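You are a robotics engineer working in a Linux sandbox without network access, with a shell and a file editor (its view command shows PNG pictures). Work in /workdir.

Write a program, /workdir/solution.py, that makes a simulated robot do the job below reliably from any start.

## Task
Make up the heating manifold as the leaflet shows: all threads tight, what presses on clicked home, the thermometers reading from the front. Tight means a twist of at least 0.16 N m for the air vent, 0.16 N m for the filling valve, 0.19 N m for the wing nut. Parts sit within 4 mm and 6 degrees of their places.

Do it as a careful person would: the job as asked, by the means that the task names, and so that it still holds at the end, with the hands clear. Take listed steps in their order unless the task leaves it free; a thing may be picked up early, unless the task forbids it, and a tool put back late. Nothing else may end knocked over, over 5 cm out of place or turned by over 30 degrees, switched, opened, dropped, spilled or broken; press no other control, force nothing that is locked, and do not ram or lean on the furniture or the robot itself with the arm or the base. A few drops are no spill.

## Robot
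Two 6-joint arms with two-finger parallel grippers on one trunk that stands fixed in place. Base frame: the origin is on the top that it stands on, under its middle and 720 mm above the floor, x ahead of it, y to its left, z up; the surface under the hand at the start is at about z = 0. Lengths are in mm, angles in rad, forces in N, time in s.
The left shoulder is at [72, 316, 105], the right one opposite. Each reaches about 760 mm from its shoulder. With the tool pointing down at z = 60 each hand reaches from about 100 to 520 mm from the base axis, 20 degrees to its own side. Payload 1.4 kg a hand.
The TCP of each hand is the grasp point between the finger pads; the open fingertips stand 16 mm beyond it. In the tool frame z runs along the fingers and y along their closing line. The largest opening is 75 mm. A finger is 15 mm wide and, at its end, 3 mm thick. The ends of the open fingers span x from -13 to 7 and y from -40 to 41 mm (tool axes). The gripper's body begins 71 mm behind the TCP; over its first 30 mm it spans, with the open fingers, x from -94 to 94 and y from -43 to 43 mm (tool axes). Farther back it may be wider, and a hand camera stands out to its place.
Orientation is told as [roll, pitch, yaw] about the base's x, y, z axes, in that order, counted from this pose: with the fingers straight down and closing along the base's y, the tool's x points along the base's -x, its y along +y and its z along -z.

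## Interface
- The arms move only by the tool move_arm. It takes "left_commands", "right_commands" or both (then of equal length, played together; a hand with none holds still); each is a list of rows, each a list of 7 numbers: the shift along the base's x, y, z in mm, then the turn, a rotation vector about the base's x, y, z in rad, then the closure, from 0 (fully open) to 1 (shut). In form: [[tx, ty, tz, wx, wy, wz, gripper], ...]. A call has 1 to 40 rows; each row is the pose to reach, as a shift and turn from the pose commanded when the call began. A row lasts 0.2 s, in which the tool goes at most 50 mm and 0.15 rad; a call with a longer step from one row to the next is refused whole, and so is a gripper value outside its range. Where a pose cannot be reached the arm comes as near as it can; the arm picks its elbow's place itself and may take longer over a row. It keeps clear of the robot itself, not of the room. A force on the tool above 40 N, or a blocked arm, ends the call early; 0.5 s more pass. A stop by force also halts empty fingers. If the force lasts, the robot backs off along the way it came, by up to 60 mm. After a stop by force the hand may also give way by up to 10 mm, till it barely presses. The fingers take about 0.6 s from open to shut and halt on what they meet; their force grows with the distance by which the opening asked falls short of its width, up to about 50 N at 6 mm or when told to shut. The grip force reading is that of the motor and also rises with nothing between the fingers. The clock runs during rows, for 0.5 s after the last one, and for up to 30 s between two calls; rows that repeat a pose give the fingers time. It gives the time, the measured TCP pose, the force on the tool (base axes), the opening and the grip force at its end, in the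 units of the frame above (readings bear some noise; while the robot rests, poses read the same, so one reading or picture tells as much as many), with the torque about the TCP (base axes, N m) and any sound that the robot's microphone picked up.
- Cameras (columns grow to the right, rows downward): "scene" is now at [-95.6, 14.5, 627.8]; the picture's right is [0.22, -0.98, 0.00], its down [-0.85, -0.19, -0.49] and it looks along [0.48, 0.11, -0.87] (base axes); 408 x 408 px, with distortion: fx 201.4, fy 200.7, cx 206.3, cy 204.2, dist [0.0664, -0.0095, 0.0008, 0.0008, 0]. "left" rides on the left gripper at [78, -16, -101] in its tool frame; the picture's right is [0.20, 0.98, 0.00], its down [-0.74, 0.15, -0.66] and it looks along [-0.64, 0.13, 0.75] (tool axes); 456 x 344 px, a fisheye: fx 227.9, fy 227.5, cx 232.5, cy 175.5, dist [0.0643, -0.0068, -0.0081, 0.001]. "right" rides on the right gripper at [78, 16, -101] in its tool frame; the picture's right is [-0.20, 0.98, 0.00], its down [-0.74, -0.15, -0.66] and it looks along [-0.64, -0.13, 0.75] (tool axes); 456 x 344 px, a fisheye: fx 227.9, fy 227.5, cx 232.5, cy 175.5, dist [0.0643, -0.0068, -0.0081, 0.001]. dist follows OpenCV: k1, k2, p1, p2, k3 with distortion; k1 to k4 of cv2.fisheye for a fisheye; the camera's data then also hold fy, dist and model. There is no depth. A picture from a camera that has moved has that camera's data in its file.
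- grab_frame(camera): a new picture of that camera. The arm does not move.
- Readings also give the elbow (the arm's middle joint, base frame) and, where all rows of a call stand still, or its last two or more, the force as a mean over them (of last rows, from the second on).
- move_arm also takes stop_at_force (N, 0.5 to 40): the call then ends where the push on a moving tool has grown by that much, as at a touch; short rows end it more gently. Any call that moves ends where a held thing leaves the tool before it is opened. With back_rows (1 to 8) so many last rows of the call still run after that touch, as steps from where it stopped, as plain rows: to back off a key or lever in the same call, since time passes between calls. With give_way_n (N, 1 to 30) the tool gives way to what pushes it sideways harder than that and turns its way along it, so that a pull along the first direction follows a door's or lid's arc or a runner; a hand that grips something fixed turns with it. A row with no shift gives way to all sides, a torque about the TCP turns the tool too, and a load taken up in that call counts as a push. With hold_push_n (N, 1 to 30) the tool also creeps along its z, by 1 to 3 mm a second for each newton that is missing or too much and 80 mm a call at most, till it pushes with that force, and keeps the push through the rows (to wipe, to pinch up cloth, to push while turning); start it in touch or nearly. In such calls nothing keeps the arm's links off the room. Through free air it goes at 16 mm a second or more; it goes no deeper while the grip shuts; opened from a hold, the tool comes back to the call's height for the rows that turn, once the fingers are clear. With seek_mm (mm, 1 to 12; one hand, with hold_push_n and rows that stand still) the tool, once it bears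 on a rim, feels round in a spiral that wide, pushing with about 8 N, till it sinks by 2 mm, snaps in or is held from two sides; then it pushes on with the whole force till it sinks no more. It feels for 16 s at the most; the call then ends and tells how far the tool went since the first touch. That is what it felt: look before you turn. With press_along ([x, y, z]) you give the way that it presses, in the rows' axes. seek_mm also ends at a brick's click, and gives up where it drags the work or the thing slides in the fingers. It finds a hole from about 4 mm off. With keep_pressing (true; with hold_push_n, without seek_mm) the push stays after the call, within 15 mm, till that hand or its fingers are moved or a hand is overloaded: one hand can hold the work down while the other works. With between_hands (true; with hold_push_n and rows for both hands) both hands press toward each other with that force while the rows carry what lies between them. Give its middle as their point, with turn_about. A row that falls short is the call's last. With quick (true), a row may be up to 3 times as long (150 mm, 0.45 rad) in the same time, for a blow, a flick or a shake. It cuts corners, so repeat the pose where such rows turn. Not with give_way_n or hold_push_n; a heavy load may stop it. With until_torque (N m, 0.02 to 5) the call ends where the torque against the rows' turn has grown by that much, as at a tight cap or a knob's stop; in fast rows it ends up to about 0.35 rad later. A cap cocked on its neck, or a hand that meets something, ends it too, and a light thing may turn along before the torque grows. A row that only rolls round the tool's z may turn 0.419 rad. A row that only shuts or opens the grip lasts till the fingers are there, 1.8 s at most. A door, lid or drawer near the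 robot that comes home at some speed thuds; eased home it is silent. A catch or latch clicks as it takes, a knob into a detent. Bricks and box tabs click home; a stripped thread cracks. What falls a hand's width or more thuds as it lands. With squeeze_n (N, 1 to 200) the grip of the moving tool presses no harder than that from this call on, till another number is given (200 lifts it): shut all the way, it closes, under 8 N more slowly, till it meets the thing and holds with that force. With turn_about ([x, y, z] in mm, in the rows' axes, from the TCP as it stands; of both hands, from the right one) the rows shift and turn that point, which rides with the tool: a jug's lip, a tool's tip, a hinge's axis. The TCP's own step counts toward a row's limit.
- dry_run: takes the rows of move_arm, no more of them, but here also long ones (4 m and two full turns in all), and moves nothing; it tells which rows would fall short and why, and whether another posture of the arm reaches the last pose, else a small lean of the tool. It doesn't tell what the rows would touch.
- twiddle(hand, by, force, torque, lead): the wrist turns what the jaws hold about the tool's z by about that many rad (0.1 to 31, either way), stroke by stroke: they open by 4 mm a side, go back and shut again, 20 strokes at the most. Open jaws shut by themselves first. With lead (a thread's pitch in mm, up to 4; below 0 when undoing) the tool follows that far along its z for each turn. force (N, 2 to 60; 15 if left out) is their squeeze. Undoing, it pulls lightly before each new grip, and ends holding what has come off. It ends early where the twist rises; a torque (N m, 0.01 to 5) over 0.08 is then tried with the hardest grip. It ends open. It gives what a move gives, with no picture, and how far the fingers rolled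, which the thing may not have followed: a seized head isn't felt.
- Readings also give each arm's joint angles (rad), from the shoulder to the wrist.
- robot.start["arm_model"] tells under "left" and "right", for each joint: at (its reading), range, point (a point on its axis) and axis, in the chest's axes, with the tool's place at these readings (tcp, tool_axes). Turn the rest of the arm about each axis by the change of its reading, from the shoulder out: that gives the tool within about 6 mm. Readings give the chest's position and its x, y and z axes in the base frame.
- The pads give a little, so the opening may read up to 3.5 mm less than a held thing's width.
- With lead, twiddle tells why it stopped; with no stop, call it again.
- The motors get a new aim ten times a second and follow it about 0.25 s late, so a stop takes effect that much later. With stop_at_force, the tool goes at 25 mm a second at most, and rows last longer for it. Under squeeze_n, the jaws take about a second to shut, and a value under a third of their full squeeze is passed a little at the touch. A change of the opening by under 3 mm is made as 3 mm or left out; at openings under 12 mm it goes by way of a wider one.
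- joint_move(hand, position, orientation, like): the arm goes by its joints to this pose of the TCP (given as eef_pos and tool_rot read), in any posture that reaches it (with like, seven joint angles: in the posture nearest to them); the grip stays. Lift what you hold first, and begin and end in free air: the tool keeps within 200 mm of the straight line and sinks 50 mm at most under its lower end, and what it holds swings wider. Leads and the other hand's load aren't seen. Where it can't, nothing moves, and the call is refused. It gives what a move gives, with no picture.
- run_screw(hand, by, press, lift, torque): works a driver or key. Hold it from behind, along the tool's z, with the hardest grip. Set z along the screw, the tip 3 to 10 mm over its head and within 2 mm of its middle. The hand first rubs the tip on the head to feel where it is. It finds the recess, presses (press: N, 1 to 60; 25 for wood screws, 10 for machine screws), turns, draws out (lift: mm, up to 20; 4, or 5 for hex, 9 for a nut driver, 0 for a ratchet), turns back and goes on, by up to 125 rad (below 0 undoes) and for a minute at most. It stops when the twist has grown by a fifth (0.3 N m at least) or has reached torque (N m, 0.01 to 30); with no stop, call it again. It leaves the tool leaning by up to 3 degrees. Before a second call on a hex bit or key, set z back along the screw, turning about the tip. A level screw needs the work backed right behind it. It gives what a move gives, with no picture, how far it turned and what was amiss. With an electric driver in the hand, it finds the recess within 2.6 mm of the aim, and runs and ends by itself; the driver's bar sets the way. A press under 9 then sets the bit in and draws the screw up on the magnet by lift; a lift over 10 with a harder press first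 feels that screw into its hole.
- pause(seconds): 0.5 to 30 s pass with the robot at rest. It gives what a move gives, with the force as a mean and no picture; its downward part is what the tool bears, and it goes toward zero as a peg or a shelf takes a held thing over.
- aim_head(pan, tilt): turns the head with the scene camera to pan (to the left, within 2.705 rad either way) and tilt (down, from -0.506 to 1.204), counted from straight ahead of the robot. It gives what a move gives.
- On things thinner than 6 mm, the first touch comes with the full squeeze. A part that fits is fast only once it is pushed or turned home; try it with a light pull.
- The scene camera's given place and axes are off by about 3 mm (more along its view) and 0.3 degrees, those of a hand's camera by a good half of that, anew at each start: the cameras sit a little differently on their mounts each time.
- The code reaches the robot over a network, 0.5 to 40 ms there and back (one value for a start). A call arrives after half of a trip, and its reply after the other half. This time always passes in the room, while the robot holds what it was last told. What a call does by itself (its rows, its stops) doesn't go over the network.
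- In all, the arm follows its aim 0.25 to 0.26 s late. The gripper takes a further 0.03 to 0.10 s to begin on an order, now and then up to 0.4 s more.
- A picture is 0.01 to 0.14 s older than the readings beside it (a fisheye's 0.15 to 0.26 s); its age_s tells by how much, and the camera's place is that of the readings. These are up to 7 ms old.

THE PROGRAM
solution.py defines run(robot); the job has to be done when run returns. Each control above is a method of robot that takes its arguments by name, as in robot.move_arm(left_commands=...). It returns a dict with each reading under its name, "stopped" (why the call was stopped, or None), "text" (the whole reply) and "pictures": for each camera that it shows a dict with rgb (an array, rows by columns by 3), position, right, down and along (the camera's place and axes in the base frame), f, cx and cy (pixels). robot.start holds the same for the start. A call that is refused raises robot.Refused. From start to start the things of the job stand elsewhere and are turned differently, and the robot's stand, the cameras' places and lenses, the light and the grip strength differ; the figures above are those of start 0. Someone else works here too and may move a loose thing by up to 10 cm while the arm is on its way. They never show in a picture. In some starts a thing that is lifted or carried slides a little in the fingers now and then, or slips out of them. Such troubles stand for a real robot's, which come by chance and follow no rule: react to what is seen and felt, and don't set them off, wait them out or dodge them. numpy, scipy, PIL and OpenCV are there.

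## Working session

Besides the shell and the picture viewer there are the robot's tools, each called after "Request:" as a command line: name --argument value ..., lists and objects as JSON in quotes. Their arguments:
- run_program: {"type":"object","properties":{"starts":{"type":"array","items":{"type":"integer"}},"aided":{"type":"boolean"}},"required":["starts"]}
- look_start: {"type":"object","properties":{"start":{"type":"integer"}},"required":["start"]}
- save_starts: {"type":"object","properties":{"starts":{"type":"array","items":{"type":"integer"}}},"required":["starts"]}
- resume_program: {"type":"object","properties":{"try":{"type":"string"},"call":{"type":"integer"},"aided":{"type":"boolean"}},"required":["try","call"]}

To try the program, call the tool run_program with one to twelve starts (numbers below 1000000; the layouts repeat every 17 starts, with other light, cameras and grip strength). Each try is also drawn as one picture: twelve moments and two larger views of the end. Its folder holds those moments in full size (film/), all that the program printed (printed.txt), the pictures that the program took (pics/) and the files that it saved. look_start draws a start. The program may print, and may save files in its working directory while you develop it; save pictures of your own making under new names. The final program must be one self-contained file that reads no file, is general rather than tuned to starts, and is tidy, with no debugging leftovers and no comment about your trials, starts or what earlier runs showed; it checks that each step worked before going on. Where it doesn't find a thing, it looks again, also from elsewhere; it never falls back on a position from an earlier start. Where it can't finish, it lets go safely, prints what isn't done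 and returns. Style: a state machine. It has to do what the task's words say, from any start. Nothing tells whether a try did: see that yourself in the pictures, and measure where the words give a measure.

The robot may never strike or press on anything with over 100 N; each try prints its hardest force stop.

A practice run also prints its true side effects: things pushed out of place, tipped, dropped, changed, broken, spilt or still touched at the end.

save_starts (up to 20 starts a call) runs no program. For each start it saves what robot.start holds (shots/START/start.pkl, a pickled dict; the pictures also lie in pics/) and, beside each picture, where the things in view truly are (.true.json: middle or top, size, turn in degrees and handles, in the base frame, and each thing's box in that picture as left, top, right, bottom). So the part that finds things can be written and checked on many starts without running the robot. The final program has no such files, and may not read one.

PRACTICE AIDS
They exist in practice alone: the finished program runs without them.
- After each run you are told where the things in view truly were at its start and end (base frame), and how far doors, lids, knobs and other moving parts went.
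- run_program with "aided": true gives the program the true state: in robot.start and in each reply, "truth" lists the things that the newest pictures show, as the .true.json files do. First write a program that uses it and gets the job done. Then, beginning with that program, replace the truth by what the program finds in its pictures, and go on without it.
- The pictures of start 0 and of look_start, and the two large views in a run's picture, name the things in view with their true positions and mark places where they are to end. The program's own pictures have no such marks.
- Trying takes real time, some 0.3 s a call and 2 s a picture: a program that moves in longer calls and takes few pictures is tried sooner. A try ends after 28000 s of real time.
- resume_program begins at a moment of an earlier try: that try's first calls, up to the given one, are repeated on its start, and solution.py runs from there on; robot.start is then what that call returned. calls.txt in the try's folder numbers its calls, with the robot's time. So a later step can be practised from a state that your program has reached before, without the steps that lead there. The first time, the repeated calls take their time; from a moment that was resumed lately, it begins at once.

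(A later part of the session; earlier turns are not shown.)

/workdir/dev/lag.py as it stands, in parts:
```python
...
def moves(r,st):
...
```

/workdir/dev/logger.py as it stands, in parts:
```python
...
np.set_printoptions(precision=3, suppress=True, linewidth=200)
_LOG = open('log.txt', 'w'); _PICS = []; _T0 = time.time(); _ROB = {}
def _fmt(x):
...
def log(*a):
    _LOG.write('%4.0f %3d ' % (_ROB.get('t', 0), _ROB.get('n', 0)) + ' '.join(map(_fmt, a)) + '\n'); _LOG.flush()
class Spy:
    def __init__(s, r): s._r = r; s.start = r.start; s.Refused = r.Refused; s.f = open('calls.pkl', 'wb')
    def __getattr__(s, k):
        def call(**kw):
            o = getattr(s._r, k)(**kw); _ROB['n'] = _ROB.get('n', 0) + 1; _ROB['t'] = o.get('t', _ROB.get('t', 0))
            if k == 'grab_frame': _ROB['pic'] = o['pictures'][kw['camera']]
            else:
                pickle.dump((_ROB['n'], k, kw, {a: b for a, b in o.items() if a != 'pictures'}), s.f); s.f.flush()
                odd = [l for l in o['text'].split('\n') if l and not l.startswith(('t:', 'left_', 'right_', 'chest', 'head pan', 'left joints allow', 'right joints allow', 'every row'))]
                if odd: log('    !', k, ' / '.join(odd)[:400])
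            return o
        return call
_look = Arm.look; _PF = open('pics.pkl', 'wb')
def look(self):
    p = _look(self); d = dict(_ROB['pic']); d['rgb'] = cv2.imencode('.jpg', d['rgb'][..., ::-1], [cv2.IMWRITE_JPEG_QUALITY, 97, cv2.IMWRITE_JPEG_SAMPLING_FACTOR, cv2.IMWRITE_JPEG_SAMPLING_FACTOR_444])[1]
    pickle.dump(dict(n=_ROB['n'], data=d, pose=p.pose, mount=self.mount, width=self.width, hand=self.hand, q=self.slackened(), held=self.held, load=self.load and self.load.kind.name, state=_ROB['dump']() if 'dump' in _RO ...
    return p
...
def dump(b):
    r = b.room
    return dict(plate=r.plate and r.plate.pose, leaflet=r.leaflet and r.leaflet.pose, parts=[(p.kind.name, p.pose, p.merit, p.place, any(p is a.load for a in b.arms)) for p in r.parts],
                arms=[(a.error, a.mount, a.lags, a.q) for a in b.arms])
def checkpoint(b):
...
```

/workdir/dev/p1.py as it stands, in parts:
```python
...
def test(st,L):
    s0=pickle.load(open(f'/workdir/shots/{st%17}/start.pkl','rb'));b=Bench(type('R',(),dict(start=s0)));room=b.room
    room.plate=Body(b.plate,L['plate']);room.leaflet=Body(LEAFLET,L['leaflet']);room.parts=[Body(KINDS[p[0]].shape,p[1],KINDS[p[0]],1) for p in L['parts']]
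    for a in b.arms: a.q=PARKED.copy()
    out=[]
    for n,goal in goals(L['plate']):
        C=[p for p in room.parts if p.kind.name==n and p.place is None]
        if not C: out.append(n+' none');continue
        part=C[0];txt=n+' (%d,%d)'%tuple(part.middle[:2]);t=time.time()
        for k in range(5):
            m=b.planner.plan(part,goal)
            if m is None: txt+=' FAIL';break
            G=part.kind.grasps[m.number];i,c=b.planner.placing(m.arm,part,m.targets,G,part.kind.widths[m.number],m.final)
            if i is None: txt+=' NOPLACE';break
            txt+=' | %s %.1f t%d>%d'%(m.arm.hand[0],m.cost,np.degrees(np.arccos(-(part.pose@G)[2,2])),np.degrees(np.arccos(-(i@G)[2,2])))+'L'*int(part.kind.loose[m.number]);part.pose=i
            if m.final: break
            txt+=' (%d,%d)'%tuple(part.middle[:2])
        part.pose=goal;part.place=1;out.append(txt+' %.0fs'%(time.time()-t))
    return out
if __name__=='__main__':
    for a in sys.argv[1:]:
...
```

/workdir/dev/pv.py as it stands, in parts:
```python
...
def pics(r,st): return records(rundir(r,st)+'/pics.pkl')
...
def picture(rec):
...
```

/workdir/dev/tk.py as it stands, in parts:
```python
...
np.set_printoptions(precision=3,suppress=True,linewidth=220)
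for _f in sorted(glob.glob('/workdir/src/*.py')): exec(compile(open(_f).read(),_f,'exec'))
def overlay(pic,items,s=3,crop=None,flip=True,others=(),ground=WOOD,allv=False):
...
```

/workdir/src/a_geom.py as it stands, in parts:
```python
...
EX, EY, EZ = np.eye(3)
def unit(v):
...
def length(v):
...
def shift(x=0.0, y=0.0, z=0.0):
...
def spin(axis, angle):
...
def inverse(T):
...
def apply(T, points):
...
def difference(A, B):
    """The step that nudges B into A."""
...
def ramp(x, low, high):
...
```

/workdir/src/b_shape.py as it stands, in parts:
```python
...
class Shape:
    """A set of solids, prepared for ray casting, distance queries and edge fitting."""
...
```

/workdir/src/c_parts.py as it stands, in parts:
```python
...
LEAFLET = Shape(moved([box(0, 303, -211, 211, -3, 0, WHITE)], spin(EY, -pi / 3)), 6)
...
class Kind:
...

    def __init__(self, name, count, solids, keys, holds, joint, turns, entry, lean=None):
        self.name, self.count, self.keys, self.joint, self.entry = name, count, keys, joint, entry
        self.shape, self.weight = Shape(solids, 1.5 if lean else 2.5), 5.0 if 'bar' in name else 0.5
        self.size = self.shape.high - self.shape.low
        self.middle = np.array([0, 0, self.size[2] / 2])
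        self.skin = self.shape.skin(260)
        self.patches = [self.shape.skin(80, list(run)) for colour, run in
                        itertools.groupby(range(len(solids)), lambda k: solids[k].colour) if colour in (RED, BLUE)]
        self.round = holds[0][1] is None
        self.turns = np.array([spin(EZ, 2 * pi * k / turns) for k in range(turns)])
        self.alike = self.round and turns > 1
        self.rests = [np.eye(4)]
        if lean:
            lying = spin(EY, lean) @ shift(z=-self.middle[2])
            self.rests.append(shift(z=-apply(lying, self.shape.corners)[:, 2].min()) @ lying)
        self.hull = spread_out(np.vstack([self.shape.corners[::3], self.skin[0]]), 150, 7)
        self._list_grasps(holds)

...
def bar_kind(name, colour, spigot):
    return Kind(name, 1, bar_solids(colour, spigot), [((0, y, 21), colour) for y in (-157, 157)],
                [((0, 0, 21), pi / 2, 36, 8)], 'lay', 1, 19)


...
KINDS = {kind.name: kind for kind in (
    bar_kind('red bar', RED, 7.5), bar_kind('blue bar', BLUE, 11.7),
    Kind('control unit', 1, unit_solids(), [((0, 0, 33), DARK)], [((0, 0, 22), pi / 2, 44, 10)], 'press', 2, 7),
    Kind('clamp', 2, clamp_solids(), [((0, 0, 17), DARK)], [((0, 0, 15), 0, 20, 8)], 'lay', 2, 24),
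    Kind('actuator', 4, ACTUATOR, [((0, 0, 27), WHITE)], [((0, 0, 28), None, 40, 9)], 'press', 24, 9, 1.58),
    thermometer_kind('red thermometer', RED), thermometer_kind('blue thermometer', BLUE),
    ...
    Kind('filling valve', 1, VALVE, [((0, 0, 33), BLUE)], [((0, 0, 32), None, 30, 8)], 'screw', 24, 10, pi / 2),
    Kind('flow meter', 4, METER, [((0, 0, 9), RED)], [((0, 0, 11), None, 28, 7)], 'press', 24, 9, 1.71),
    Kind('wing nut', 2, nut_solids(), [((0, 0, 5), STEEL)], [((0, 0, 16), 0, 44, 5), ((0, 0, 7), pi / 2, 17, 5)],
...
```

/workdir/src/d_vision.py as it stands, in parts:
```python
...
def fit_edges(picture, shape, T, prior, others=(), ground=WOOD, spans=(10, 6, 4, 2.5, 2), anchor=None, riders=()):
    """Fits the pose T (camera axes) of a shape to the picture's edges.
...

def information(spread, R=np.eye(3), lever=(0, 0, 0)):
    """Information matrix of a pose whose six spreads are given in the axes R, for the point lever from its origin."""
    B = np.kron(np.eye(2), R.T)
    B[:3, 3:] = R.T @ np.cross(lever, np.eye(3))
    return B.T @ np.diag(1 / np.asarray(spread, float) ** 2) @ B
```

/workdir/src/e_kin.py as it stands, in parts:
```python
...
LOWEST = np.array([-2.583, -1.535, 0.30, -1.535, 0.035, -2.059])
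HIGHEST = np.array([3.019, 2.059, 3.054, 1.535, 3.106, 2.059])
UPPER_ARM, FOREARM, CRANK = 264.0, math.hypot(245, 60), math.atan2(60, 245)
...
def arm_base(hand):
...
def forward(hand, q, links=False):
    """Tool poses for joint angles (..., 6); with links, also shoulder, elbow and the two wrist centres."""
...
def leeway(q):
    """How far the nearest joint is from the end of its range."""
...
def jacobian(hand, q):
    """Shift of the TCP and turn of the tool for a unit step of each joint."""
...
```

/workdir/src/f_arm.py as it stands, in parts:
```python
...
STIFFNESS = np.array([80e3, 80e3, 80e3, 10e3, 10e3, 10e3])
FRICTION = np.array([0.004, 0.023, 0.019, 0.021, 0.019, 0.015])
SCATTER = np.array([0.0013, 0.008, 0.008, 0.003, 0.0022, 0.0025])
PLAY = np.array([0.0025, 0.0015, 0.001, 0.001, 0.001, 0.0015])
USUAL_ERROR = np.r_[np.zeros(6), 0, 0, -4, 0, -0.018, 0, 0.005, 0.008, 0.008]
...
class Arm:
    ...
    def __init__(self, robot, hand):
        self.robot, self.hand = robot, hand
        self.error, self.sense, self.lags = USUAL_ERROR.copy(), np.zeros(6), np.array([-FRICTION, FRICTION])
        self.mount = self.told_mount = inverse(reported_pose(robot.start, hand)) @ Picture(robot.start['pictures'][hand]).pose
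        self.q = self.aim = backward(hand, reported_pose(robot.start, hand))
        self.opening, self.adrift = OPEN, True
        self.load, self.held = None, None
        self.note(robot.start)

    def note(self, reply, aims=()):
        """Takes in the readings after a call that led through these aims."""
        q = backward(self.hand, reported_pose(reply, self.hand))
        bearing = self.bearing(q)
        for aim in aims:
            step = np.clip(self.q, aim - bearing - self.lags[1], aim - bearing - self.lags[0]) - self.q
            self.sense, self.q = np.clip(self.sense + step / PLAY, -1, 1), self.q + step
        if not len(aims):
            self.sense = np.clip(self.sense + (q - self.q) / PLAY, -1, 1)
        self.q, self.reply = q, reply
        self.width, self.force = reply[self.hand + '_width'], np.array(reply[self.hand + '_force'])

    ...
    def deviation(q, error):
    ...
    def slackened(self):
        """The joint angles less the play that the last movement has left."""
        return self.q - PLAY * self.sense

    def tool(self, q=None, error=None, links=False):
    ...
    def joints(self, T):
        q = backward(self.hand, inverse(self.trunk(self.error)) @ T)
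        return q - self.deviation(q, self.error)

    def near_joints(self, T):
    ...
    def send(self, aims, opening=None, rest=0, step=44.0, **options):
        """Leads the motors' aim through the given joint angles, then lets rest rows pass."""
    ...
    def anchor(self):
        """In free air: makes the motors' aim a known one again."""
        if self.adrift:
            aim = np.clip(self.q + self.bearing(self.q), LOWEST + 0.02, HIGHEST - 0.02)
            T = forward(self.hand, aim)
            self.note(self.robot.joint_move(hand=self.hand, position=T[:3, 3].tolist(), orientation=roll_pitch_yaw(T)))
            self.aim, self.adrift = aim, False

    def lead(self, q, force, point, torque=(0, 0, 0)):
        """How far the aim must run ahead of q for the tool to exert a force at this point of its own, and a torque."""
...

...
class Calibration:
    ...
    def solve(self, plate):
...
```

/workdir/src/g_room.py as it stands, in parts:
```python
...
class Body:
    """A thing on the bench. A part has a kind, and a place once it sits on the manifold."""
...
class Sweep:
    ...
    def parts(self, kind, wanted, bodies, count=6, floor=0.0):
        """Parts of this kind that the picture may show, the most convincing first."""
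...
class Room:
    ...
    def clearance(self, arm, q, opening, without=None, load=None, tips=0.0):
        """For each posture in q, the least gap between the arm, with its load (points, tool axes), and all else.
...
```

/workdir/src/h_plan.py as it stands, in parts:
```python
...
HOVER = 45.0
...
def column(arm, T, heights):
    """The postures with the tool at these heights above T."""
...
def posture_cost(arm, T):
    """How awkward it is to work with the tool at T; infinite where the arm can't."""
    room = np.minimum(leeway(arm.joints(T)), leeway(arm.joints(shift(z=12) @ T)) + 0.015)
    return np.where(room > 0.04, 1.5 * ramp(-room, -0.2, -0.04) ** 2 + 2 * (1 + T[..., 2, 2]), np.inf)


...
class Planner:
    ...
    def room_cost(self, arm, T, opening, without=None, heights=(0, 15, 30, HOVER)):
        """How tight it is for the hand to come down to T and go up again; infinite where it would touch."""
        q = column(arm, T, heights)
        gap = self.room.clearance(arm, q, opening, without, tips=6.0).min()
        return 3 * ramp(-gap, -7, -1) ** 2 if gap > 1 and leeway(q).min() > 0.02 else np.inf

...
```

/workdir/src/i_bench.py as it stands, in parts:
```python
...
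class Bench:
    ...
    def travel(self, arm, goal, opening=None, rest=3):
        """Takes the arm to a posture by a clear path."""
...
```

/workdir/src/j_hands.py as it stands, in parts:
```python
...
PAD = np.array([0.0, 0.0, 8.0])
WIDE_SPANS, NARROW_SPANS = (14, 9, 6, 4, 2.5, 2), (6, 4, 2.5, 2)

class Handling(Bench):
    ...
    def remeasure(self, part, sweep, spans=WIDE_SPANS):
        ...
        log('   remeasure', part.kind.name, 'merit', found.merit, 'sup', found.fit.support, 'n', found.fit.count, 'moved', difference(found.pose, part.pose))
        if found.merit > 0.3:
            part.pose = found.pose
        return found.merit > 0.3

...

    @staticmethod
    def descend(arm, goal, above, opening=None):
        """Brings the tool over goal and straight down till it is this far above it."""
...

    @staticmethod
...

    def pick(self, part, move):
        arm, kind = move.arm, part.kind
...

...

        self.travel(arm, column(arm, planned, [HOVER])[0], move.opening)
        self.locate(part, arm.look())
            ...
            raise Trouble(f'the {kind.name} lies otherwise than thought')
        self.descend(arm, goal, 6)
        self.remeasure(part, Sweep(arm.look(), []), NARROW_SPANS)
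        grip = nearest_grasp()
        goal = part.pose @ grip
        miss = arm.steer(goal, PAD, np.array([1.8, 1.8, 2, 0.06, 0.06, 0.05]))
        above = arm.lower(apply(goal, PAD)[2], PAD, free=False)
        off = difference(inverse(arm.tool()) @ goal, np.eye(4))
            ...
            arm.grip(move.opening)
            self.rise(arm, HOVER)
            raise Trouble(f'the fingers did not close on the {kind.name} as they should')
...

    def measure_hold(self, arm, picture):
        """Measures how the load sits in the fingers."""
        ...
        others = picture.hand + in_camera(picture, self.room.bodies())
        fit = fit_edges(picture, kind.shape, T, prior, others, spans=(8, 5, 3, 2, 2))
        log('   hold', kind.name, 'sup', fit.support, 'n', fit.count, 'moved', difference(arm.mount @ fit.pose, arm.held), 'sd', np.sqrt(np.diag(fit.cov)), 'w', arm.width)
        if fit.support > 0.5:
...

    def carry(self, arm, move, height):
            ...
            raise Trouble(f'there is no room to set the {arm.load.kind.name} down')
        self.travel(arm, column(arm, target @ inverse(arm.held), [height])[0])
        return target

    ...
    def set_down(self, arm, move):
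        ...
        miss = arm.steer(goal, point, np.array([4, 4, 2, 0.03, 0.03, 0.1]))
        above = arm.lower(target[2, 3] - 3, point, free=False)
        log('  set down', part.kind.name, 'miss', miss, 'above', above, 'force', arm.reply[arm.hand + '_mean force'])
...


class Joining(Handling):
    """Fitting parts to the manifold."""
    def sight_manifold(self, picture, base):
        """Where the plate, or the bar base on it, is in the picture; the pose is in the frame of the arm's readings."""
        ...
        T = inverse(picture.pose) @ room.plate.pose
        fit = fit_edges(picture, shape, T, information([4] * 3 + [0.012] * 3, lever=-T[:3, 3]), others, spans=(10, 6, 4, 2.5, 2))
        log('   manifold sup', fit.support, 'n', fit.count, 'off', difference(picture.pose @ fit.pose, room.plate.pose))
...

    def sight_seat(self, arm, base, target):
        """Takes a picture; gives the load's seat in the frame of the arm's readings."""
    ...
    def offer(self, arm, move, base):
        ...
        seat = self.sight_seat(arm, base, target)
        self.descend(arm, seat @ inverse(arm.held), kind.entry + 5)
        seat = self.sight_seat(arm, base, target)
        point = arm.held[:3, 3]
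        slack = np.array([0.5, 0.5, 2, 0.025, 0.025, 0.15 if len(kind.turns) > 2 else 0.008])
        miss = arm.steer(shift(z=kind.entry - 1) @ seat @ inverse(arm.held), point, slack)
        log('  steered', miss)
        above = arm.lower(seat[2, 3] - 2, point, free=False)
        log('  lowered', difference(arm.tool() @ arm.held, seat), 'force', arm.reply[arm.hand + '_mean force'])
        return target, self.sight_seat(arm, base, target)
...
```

View /workdir/v/a.png

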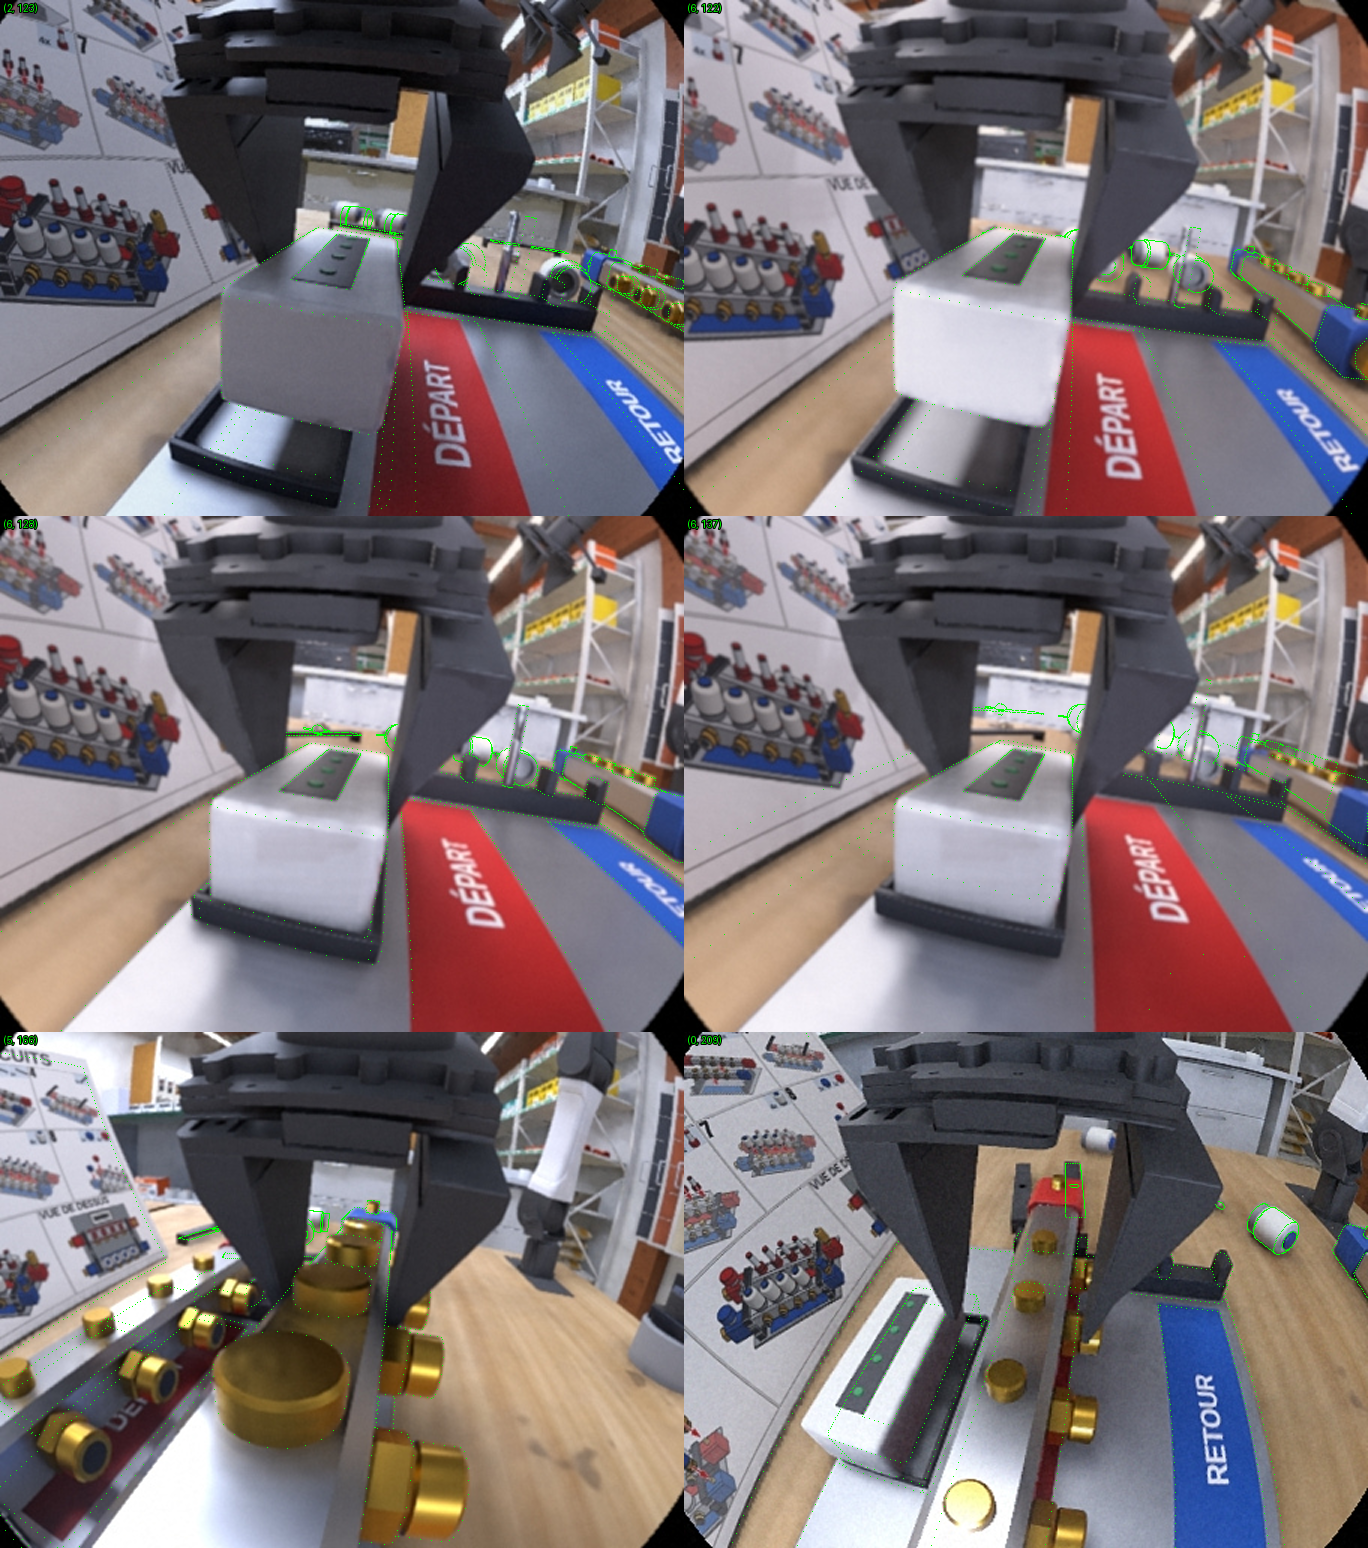

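```bash
cd /workdir && mkdir -p bak && cp -r src bak/src_1 && rm -f .gitignore && python3 - <<'EOF'
p='src/f_arm.py';s=open(p).read()
s=s.replace('''FRICTION = np.array([0.004, 0.023, 0.019, 0.021, 0.019, 0.015])
''','''FLEX = np.array([1.0, 1.2, 2.5, 5.0, 5.0, 5.0]) * 1e-6
FRICTION = np.array([0.005, 0.008, 0.019, 0.0215, 0.0185, 0.0145])
''')
s=s.replace("self.error, self.sense, self.lags = USUAL_ERROR.copy(), np.zeros(6), np.array([-FRICTION, FRICTION])","self.error, self.sense = USUAL_ERROR.copy(), np.zeros(6)")
a=s.index("        bearing = self.bearing(q)\n");b=s.index("        if not len(aims):")
s=s[:a]+'''        middle, band = self.aim_for(q, 0) - q, self.friction(q)
        for aim in aims:
            step = np.clip(self.q, aim - middle - band, aim - middle + band) - self.q
            self.sense, self.q = np.clip(self.sense + step / PLAY, -1, 1), self.q + step
'''+s[b:]
s=s.replace('''        """The joint angles less the play that the last movement has left."""
        return self.q - PLAY * self.sense
''','''        """The joint angles less the play that the last movement has left and the flex under the load."""
        return self.q - PLAY * self.sense - FLEX * self.bearing(self.q)
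''')
s=s.replace("        return q - self.deviation(q, self.error)\n","        return q - self.deviation(q, self.error)\n")
s=s.replace("aim = np.clip(self.q + self.bearing(self.q), LOWEST + 0.02, HIGHEST - 0.02)","aim = np.clip(self.aim_for(self.q, 0), LOWEST + 0.02, HIGHEST - 0.02)")
a=s.index("    def lead(self");b=s.index("    def look(self)")
s=s[:a]+'''    def torques(self, q, force, point, torque=(0, 0, 0)):
        """The joints' torques (N mm) with which the tool exerts a force at this point of its own, and a torque."""
        lever = forward(self.hand, q)[:3, :3] @ point
        return jacobian(self.hand, q).T @ np.r_[force, np.cross(lever, force) + torque]

    def lead(self, q, force, point, torque=(0, 0, 0)):
        """How far the aim must run ahead of q for the tool to exert them without moving."""
        return self.torques(q, force, point, torque) * (1 / STIFFNESS + FLEX)

    def bearing(self, q):
        """The joints' torques that carry the load."""
        if self.load is None:
            return np.zeros(6)
        return self.torques(q, self.load.kind.weight * EZ, apply(self.held, self.load.kind.middle))

    def friction(self, q):
        """How far each joint lags behind its aim; at the shoulder this grows with the weight that it bears."""
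        weight = abs(sin(q[1]) + 0.6 * sin(q[1] + q[2] - CRANK) + 0.2 * sin(q[1:4].sum()))
        return FRICTION + np.eye(6)[1] * 0.016 * weight

    def aim_for(self, q, way):
        """The aim that brings the joints to q when they move this way (-1, 0 or 1 each)."""
        band = self.friction(q)
        return q + self.bearing(q) / STIFFNESS + way * band - 0.2 * (band - FRICTION)

    def follow(self, path, opening=None, rest=3, step=44.0, exact=False):
        """Moves along a path of postures, each joint's aim running ahead by its lag; exact takes that up before each leg."""
        aims, last, way = [], self.q, np.zeros(6)
        for q in path:
            q = q + FLEX * self.bearing(q)
            before, way = way, np.where(np.abs(q - last) > 0.004, np.sign(q - last), 0)
            aims += [self.aim_for(last, 0.8 * way)] * (exact and (way != before).any()) + [self.aim_for(q, way)]
            last = q
        return self.send(aims, opening, rest, step)

    def jog(self, steps, extra=0.0):
        """A small move of some joints, while the others stay at rest in the middle of their friction."""
        start, way = self.q, np.sign(steps)
        count = int(np.abs(steps).max() / 0.012) + 2
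        return self.send([self.aim_for(start + t * steps, way * min(1.0, 0.75 + t)) + t * way * extra
                          for t in np.linspace(0, 1, count)], rest=3)

    def raised(self, q, heights):
        """The postures with the TCP at these heights straight above that of q; only shoulder and wrist move."""
        start, postures = forward(self.hand, q)[:3, 3], np.tile(q, (len(heights), 1))
        outward = unit((start - arm_base(self.hand)) * (1, 1, 0))
        for _ in range(4):
            T, centres = forward(self.hand, postures, True)
            miss = start + np.outer(heights, EZ) - T[:, :3, 3]
            shoulder, knuckle = (T[:, :3, 3] - centres[:, k] for k in (0, 2))
            postures[:, 1] -= miss[:, 2] / np.maximum(shoulder @ outward, 90)
            miss = start - forward(self.hand, postures)[:, :3, 3]
            postures[:, 3] -= miss @ outward / np.maximum(-knuckle[:, 2], 150)
            postures[:, 3] = np.minimum(postures[:, 3], max(q[3], HIGHEST[3] - 0.04))
        return postures

    def correction(self, goal, point, slack):
        """Joint steps that bring the tool to goal, and the miss that remains if only the shoulder moves.

        point is the tool's point that matters most, slack what may be missed there (3 shifts, 3 turns). The shoulder
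        is always free, as it makes the last way down; other joints move only where that is worth their scatter.
        """
        lowered, offset = self.slackened(), shift(*point)
        for _ in range(3):
            lowered[1] += (goal @ offset - self.tool(lowered) @ offset)[2, 3] / self.sink(lowered, point)
        T = self.tool(lowered)
        J = jacobian(self.hand, lowered)
        J[:3] += np.cross(J[3:].T, T[:3, :3] @ point).T
        miss = difference(goal @ offset, T @ offset)
        A, b, best = J / slack[:, None], miss / slack, (np.inf, None)
        for mask in itertools.product((0, 1), (1,), (0, 1), (0, 1), (0, 1), (0, 1)):
            steps = np.linalg.solve((A.T @ A) * np.outer(mask, mask) + np.eye(6) * 50, (A.T @ b) * mask)
            noise = (np.delete(A, 2, 0) * SCATTER * mask)[:, [0, 2, 3, 4, 5]]
            cost = length(b - A @ steps) ** 2 + (noise ** 2).sum() + 0.15 * sum(mask)
            best = min(best, (cost, steps), key=lambda pair: pair[0])
        return best[1] + lowered - self.slackened(), miss

    def sink(self, q, point):
        """How far a point of the tool moves up for a unit step of the shoulder."""
        T, centres = forward(self.hand, q, True)
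        return -max(float((apply(T, point) - centres[0]) @ unit(centres[0] - arm_base(self.hand))), 60.0)

    def approach(self, goal, point, slack, above, opening=None):
        """From over goal, comes straight down till the tool is this far above it."""
        q, height = self.slackened() + self.correction(goal, point, slack)[0], (self.tool() - goal)[2, 3]
        self.follow(self.raised(q, np.linspace(height, above, int(abs(height - above) / 15) + 2)), opening, step=14.0, exact=True)

    def rise(self, height, opening=None):
        heights = np.linspace(0, height, int(height / 12) + 2)[1:]
        self.follow(self.raised(self.slackened(), heights), opening, step=16.0, exact=True)

    def steer(self, goal, point, slack, tries=6):
        """Trims the posture until lowering the shoulder alone leads to goal. Gives the miss that remains."""
        extra = np.zeros(6)
        for _ in range(tries):
            steps, miss = self.correction(goal, point, slack)
            steps[1], start = 0, self.q
            if not steps.any() or length(miss / slack) < 1:
                return miss
            self.jog(steps + PLAY * (np.sign(steps) - self.sense) * (steps != 0), extra)
            log('     jog', steps * 1000, (self.q - start) * 1000)
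            stuck = (steps != 0) & ((self.q - start) * np.sign(steps) < 0.4 * np.abs(steps))
            extra = np.where(stuck, extra + 0.18 * FRICTION, extra / 2)
        return self.correction(goal, point, slack)[1]

    def lower(self, height, point, within=1.5):
        """Lowers a point of the tool to this height with the shoulder alone; gives how far above it stays."""
        for attempt in range(3):
            above = apply(self.tool(), point)[2] - height
            if above < within or attempt == 2:
                return above
            self.jog(np.eye(6)[1] * above / -self.sink(self.q, point), 0.005 * attempt)
            log('     lower', above, '->', apply(self.tool(), point)[2] - height)

    def grip(self, opening, **options):
        return self.send([self.aim_for(self.q, 0)], opening, rest=3, **options)

'''+s[b:]
open(p,'w').write(s)

p='src/h_plan.py';s=open(p).read()
s=s.replace('''    room = np.minimum(leeway(arm.joints(T)), leeway(arm.joints(shift(z=12) @ T)) + 0.015)
    return np.where(room > 0.04, 1.5 * ramp(-room, -0.2, -0.04) ** 2 + 2 * (1 + T[..., 2, 2]), np.inf)''','''    q = arm.joints(T)
    room = leeway(q)
    return np.where(room > 0.04, 1.5 * ramp(-room, -0.2, -0.04) ** 2 + ramp(-q[..., 2], -0.85, -0.4) ** 2
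                    + 2 * (1 + T[..., 2, 2]), np.inf)''')
s=s.replace("        q = column(arm, T, heights)\n        gap = self.room.clearance(arm, q, opening, without, tips=6.0).min()","        q = arm.raised(arm.joints(T), heights)\n        gap = self.room.clearance(arm, q, opening, without, tips=6.0).min()")
open(p,'w').write(s)

p='src/c_parts.py';s=open(p).read()
s=s.replace("self.shape, self.weight = Shape(solids, 1.5 if lean else 2.5), 5.0 if 'bar' in name else 0.5","self.shape, self.weight = Shape(solids, 1.5 if lean else 2.5), weight")
s=s.replace("joint, turns, entry, lean=None):","joint, turns, entry, lean=None, weight=0.6):")
s=s.replace("[((0, 0, 21), pi / 2, 36, 8)], 'lay', 1, 19)","[((0, 0, 21), pi / 2, 36, 8)], 'lay', 1, 19, weight=6.8)")
s=s.replace("'press', 2, 7),","'press', 2, 7, weight=2.2),")
s=s.replace("[((0, 0, 11), None, 28, 7)]","[((0, 0, 12.5), None, 28, 7)]")
open(p,'w').write(s)

p='src/d_vision.py';s=open(p).read()
s=s.replace("def information(",'''def fit_widely(picture, shape, starts, prior, others, spans, anchor=None):
    """The best of the fits from several poses; the first is kept unless another is clearly better."""
    best = None
    for T in starts:
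        fit = fit_edges(picture, shape, T, prior, others, spans=spans, anchor=anchor)
        if best is None or fit.support * fit.count > 1.15 * best.support * best.count:
            best = fit
        if best.support > 0.85 and best.count > 30:
            break
    return best


def information(''')
open(p,'w').write(s)

p='src/j_hands.py';s=open(p).read()
a=s.index("    @staticmethod\n    def descend");b=s.index("    def pick(")
s=s[:a]+s[b:]
s=s.replace("WIDE_SPANS, NARROW_SPANS =","GRASP_SLACK, REST_SLACK = np.array([1.8, 1.8, 2, 0.06, 0.06, 0.05]), np.array([4, 4, 2, 0.03, 0.03, 0.1])\nWIDE_SPANS, NARROW_SPANS =")
s=s.replace('''        if found.merit > 0.3:
            part.pose = found.pose
        return found.merit > 0.3''','''        there = found.merit > 0.3 or found.fit.support > 0.6 and found.fit.count > 100
        if there:
            part.pose = found.pose
        return there''')
s=s.replace("self.travel(arm, column(arm, planned, [HOVER])[0], move.opening)","self.travel(arm, arm.raised(arm.joints(planned), [HOVER])[0], move.opening)")
s=s.replace("        self.descend(arm, goal, 6)\n        self.remeasure","        arm.approach(goal, PAD, GRASP_SLACK, 7)\n        self.remeasure")
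s=s.replace("miss = arm.steer(goal, PAD, np.array([1.8, 1.8, 2, 0.06, 0.06, 0.05]))","miss = arm.steer(goal, PAD, GRASP_SLACK)")
s=s.replace(", PAD, free=False)",", PAD)").replace("point, free=False)","point)")
s=s.replace("self.rise(arm, HOVER)","arm.rise(HOVER)")
s=s.replace("        fit = fit_edges(picture, kind.shape, T, prior, others, spans=(8, 5, 3, 2, 2))\n        log('   hold'","""        slides = [shift(x, 0, z) @ shift(*PAD) @ spin(EY, turn) @ shift(*-PAD)
                  for turn in (0, -0.2, 0.2) for x, z in ((0, 0), (0, 8), (7, 4), (-7, 4), (0, 16), (0, -7))]
        fit = fit_widely(picture, kind.shape, [to_camera @ slide @ arm.held for slide in slides], prior, others, (10, 7, 4, 2.5, 2))
        log('   hold'""")
s=s.replace("self.travel(arm, column(arm, target @ inverse(arm.held), [height])[0])","self.travel(arm, arm.raised(arm.joints(target @ inverse(arm.held)), [height])[0])")
s=s.replace("        self.descend(arm, goal, 6)\n        miss = arm.steer(goal, point, np.array([4, 4, 2, 0.03, 0.03, 0.1]))","        arm.approach(goal, point, REST_SLACK, 8)\n        miss = arm.steer(goal, point, REST_SLACK)")
s=s.replace("        fit = fit_edges(picture, shape, T, information([4] * 3 + [0.012] * 3, lever=-T[:3, 3]), others, spans=(10, 6, 4, 2.5, 2))","""        starts = [T] + [T @ shift(*step) for step in np.vstack([np.eye(3), -np.eye(3)]) * 7]
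        prior = information([5] * 3 + [0.015] * 3, lever=-T[:3, 3])
        fit = fit_widely(picture, shape, starts, prior, others, WIDE_SPANS, T)""")
s=s.replace("""        self.descend(arm, seat @ inverse(arm.held), kind.entry + 5)
        seat = self.sight_seat(arm, base, target)
        point = arm.held[:3, 3]
        slack = np.array([0.5, 0.5, 2, 0.025, 0.025, 0.15 if len(kind.turns) > 2 else 0.008])
""","""        slack = np.array([0.5, 0.5, 2, 0.025, 0.025, 0.15 if len(kind.turns) > 2 else 0.008])
        arm.approach(shift(z=kind.entry - 1) @ seat @ inverse(arm.held), arm.held[:3, 3], slack, 9)
        seat = self.sight_seat(arm, base, target)
        point = arm.held[:3, 3]
""")
open(p,'w').write(s)
p='dev/logger.py';s=open(p).read()
s=s.replace("a.lags, a.q","a.sense, a.q")
open(p,'w').write(s)
p='dev/tk.py';s=open(p).read()
s=s.replace("for _f in sorted","def log(*a): pass\nfor _f in sorted")
open(p,'w').write(s)
EOF
cat > dev/rf.py <<'EOF'
"""re-run the manifold / hold fits on logged pictures: rf.py RUN:ST:n ..."""
from pv import *
import logging
exec(open('/workdir/dev/logger.py').read().split("class Spy")[0].replace("open('log.txt', 'w')","sys.stdout"))
import tk,pv
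tk.log=log
def setup(rec,st):
    s0=pickle.load(open(f'/workdir/shots/{st%17}/start.pkl','rb'));b=Joining(type('R',(),dict(start=s0)));room=b.room;S=rec['state']
    room.plate=Body(b.plate,S['plate']);room.leaflet=Body(LEAFLET,S['leaflet']);arm=next(a for a in b.arms if a.hand==rec['hand'])
    for a,x in zip(b.arms,S['arms']): a.error,a.mount,_,a.q=x
    for n,T,m,place,held in S['parts']:
        p=Body(KINDS[n].shape,T,KINDS[n],m);p.place=place;room.parts.append(p)
        if held: arm.load,arm.held=p,rec['held']
    pic=picture(rec);pic.arm=arm;arm.width=rec['width']
    return b,arm,pic
if __name__=='__main__':
    for a in sys.argv[1:]:
        r,st,n=map(int,a.split(':'));rec=next(p for p in pics(r,st) if p['n']==n);b,arm,pic=setup(rec,st);print(a);t=time.time()
        if arm.load: b.measure_hold(arm,pic)
        try: b.sight_manifold(pic,b.room.plate)
        except Trouble as e: print(e)
        print('%.1fs'%(time.time()-t))
EOF
cd dev; export OMP_NUM_THREADS=1; (python3 p1.py 12:5 > /tmp/a.txt 2>&1 &) ; python3 rf.py 12:2:123 12:0:125 12:0:130 12:5:166 12:6:137 12:0:226; cat /tmp/a.txt
```

```text
12:2:123
   0   0    hold control unit sup 0.797 n 76.2 moved [0.085 0.022 0.031 0.001 0.001 0.004] sd [0.2 0.1 0.3|0.003 0.004 0.005] w 43.4
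   0   0    manifold sup 0.806 n 262 off [13.7 2.2 0.2|-0.006 -0.007 0.003]
1.5s
12:0:125
   0   0    hold control unit sup 0.407 n 91.1 moved [-2.4 -0.3 21.7|-0.004 -0.170 0.023] sd [0.3 0.3 0.5|0.008 0.006 0.007] w 43
   0   0    manifold sup 0 n 0 off [-0 0 -0 0 -0 -0]
the manifold cannot be made out
0.6s
12:0:130
   0   0    hold control unit sup 0.472 n 108 moved [3.3 -0.6 23.1|0.006 -0.033 0.018] sd [0.3 0.2 0.6|0.007 0.006 0.007] w 43
   0   0    manifold sup 0.875 n 314 off [4.5 0.3 -0.8|-0.013 -0.008 0.006]
0.9s
12:5:166
   0   0    hold blue bar sup 0.724 n 151 moved [0.022 -0.04 0.016 0.001 0 -0] sd [0.145 0.125 0.174 0.001 0.002 0.003] w 35.8
   0   0    manifold sup 0.225 n 67.2 off [0.8 -2.2 1.3|-0.006 -0.009 -0.000]
the manifold cannot be made out
1.9s
12:6:137
   0   0    hold control unit sup 0.978 n 78.3 moved [-0.2 -0.1 0.1|0.003 -0.003 -0.002] sd [0.2 0.1 0.4|0.003 0.004 0.006] w 43.6
   0   0    manifold sup 0.791 n 262 off [-6.3 2.9 -13.4|0.021 0.032 -0.001]
0.8s
12:0:226
   0   0    manifold sup 0.292 n 170 off [-1.0 -3.2 1.3|0.000 0.042 -0.006]
the manifold cannot be made out
1.1s
```

```bash
cd /workdir && ls && ls src dev runs | head -120 && wc -l src/*.py dev/*.py && cat /tmp/a.txt | tail -30
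```

```text
bak
dev
pics
runs
shots
solution.py
src
start0
v
dev:
base.py
c1.py
c2.py
c3.py
c4.py
c5.py
c6.py
cl.py
cls.py
crops.py
ev.py
exhead.py
expl1.py
expl2.py
expl3.py
expl4.py
fake.py
flex.py
k1.py
lag.py
logger.py
mk.sh
models.py
p1.py
pv.py
replay.py
rf.py
sh.py
t1.py
t10.py
t11.py
t12.py
t13.py
t14.py
t15.py
t16.py
t17.py
t2.py
t3.py
t4.py
t5.py
t6.py
t7.py
t8.py
t9.py
tk.py
vw.py
x_a.py
x_joint.py
x_survey.py

runs:
002_start4
003_start0
004_start0
005_start0
005_start2
005_start3
006_start0
006_start3
007_start0
007_start3
008_start0
009_start0
009_start1
009_start4
010_start0
010_start11
010_start4
011_start10
011_start3
012_start0
012_start2
012_start5
012_start6

src:
a_geom.py
b_shape.py
c_parts.py
d_vision.py
e_kin.py
f_arm.py
g_room.py
h_plan.py
i_bench.py
j_hands.py
   108 src/a_geom.py
   136 src/b_shape.py
   194 src/c_parts.py
   199 src/d_vision.py
    61 src/e_kin.py
   325 src/f_arm.py
   239 src/g_room.py
   239 src/h_plan.py
   186 src/i_bench.py
   171 src/j_hands.py
    90 dev/base.py
    11 dev/c1.py
    42 dev/c2.py
    30 dev/c3.py
    36 dev/c4.py
    44 dev/c5.py
    33 dev/c6.py
     8 dev/cl.py
     9 dev/cls.py
    34 dev/crops.py
    12 dev/ev.py
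    29 dev/exhead.py
    53 dev/expl1.py
    32 dev/expl2.py
    44 dev/expl3.py
    18 dev/expl4.py
   107 dev/fake.py
    10 dev/flex.py
    14 dev/k1.py
    42 dev/lag.py
    57 dev/logger.py
    90 dev/models.py
    30 dev/p1.py
    22 dev/pv.py
    22 dev/replay.py
    22 dev/rf.py
     9 dev/sh.py
    32 dev/t1.py
    11 dev/t10.py
    12 dev/t11.py
    34 dev/t12.py
     8 dev/t13.py
    10 dev/t14.py
    31 dev/t15.py
    15 dev/t16.py
    20 dev/t17.py
    28 dev/t2.py
    43 dev/t3.py
    25 dev/t4.py
     8 dev/t5.py
    13 dev/t6.py
    16 dev/t7.py
    15 dev/t8.py
    52 dev/t9.py
    60 dev/tk.py
    12 dev/vw.py
    75 dev/x_a.py
    29 dev/x_joint.py
     9 dev/x_survey.py
  3366 total
12:5
control unit (598,461) FAIL 0s
red bar (187,451) | l 1.5 t15>14 0s
blue bar (192,-22) | r 1.4 t29>29 0s
clamp (457,-114) | r 4.4 t0>0 (230,0) | l 0.0 t0>0 0s
clamp (611,-209) FAIL 0s
wing nut (304,-48) | l 10.3 t7>7 (230,-50) | r 6.1 t45>45 (230,-50) | l 0.0 t0>0 1s
wing nut (742,534) FAIL 0s
flow meter (283,339) | l 0.3 t7>7 0s
flow meter (400,540) | l 20.9 t0>0 (380,550) | l 17.2 t45>52 1s
flow meter (360,442) | l 0.3 t7>7 0s
flow meter (331,390) | l 0.4 t22>22 0s
actuator (309,-121) | r 5.5 t45>45 (255,-125) | l 0.1 t7>7 1s
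actuator (478,-262) | r 5.9 t45>45 (305,-125) | l 0.3 t14>14 1s
actuator (371,-312) | r 6.2 t38>52 (230,-125) | l 0.1 t7>7 1s
actuator (480,-363) | r 9.6 t0>0 (430,-375) | r 5.5 t45>45 (430,-375) | r 0.3 t14>14 2s
red thermometer (434,367) | l 0.2 t7>7 0s
blue thermometer (419,431) | l 0.2 t7>7 0s
filling valve (483,532) | l 5.4 t45>45 (430,525) | l 0.1 t7>7 1s
air vent (619,587) | l 13.4 t44>44 (430,525) | l 7.2 t45>45 (205,150) | r 1.4 t14>14 1s
```

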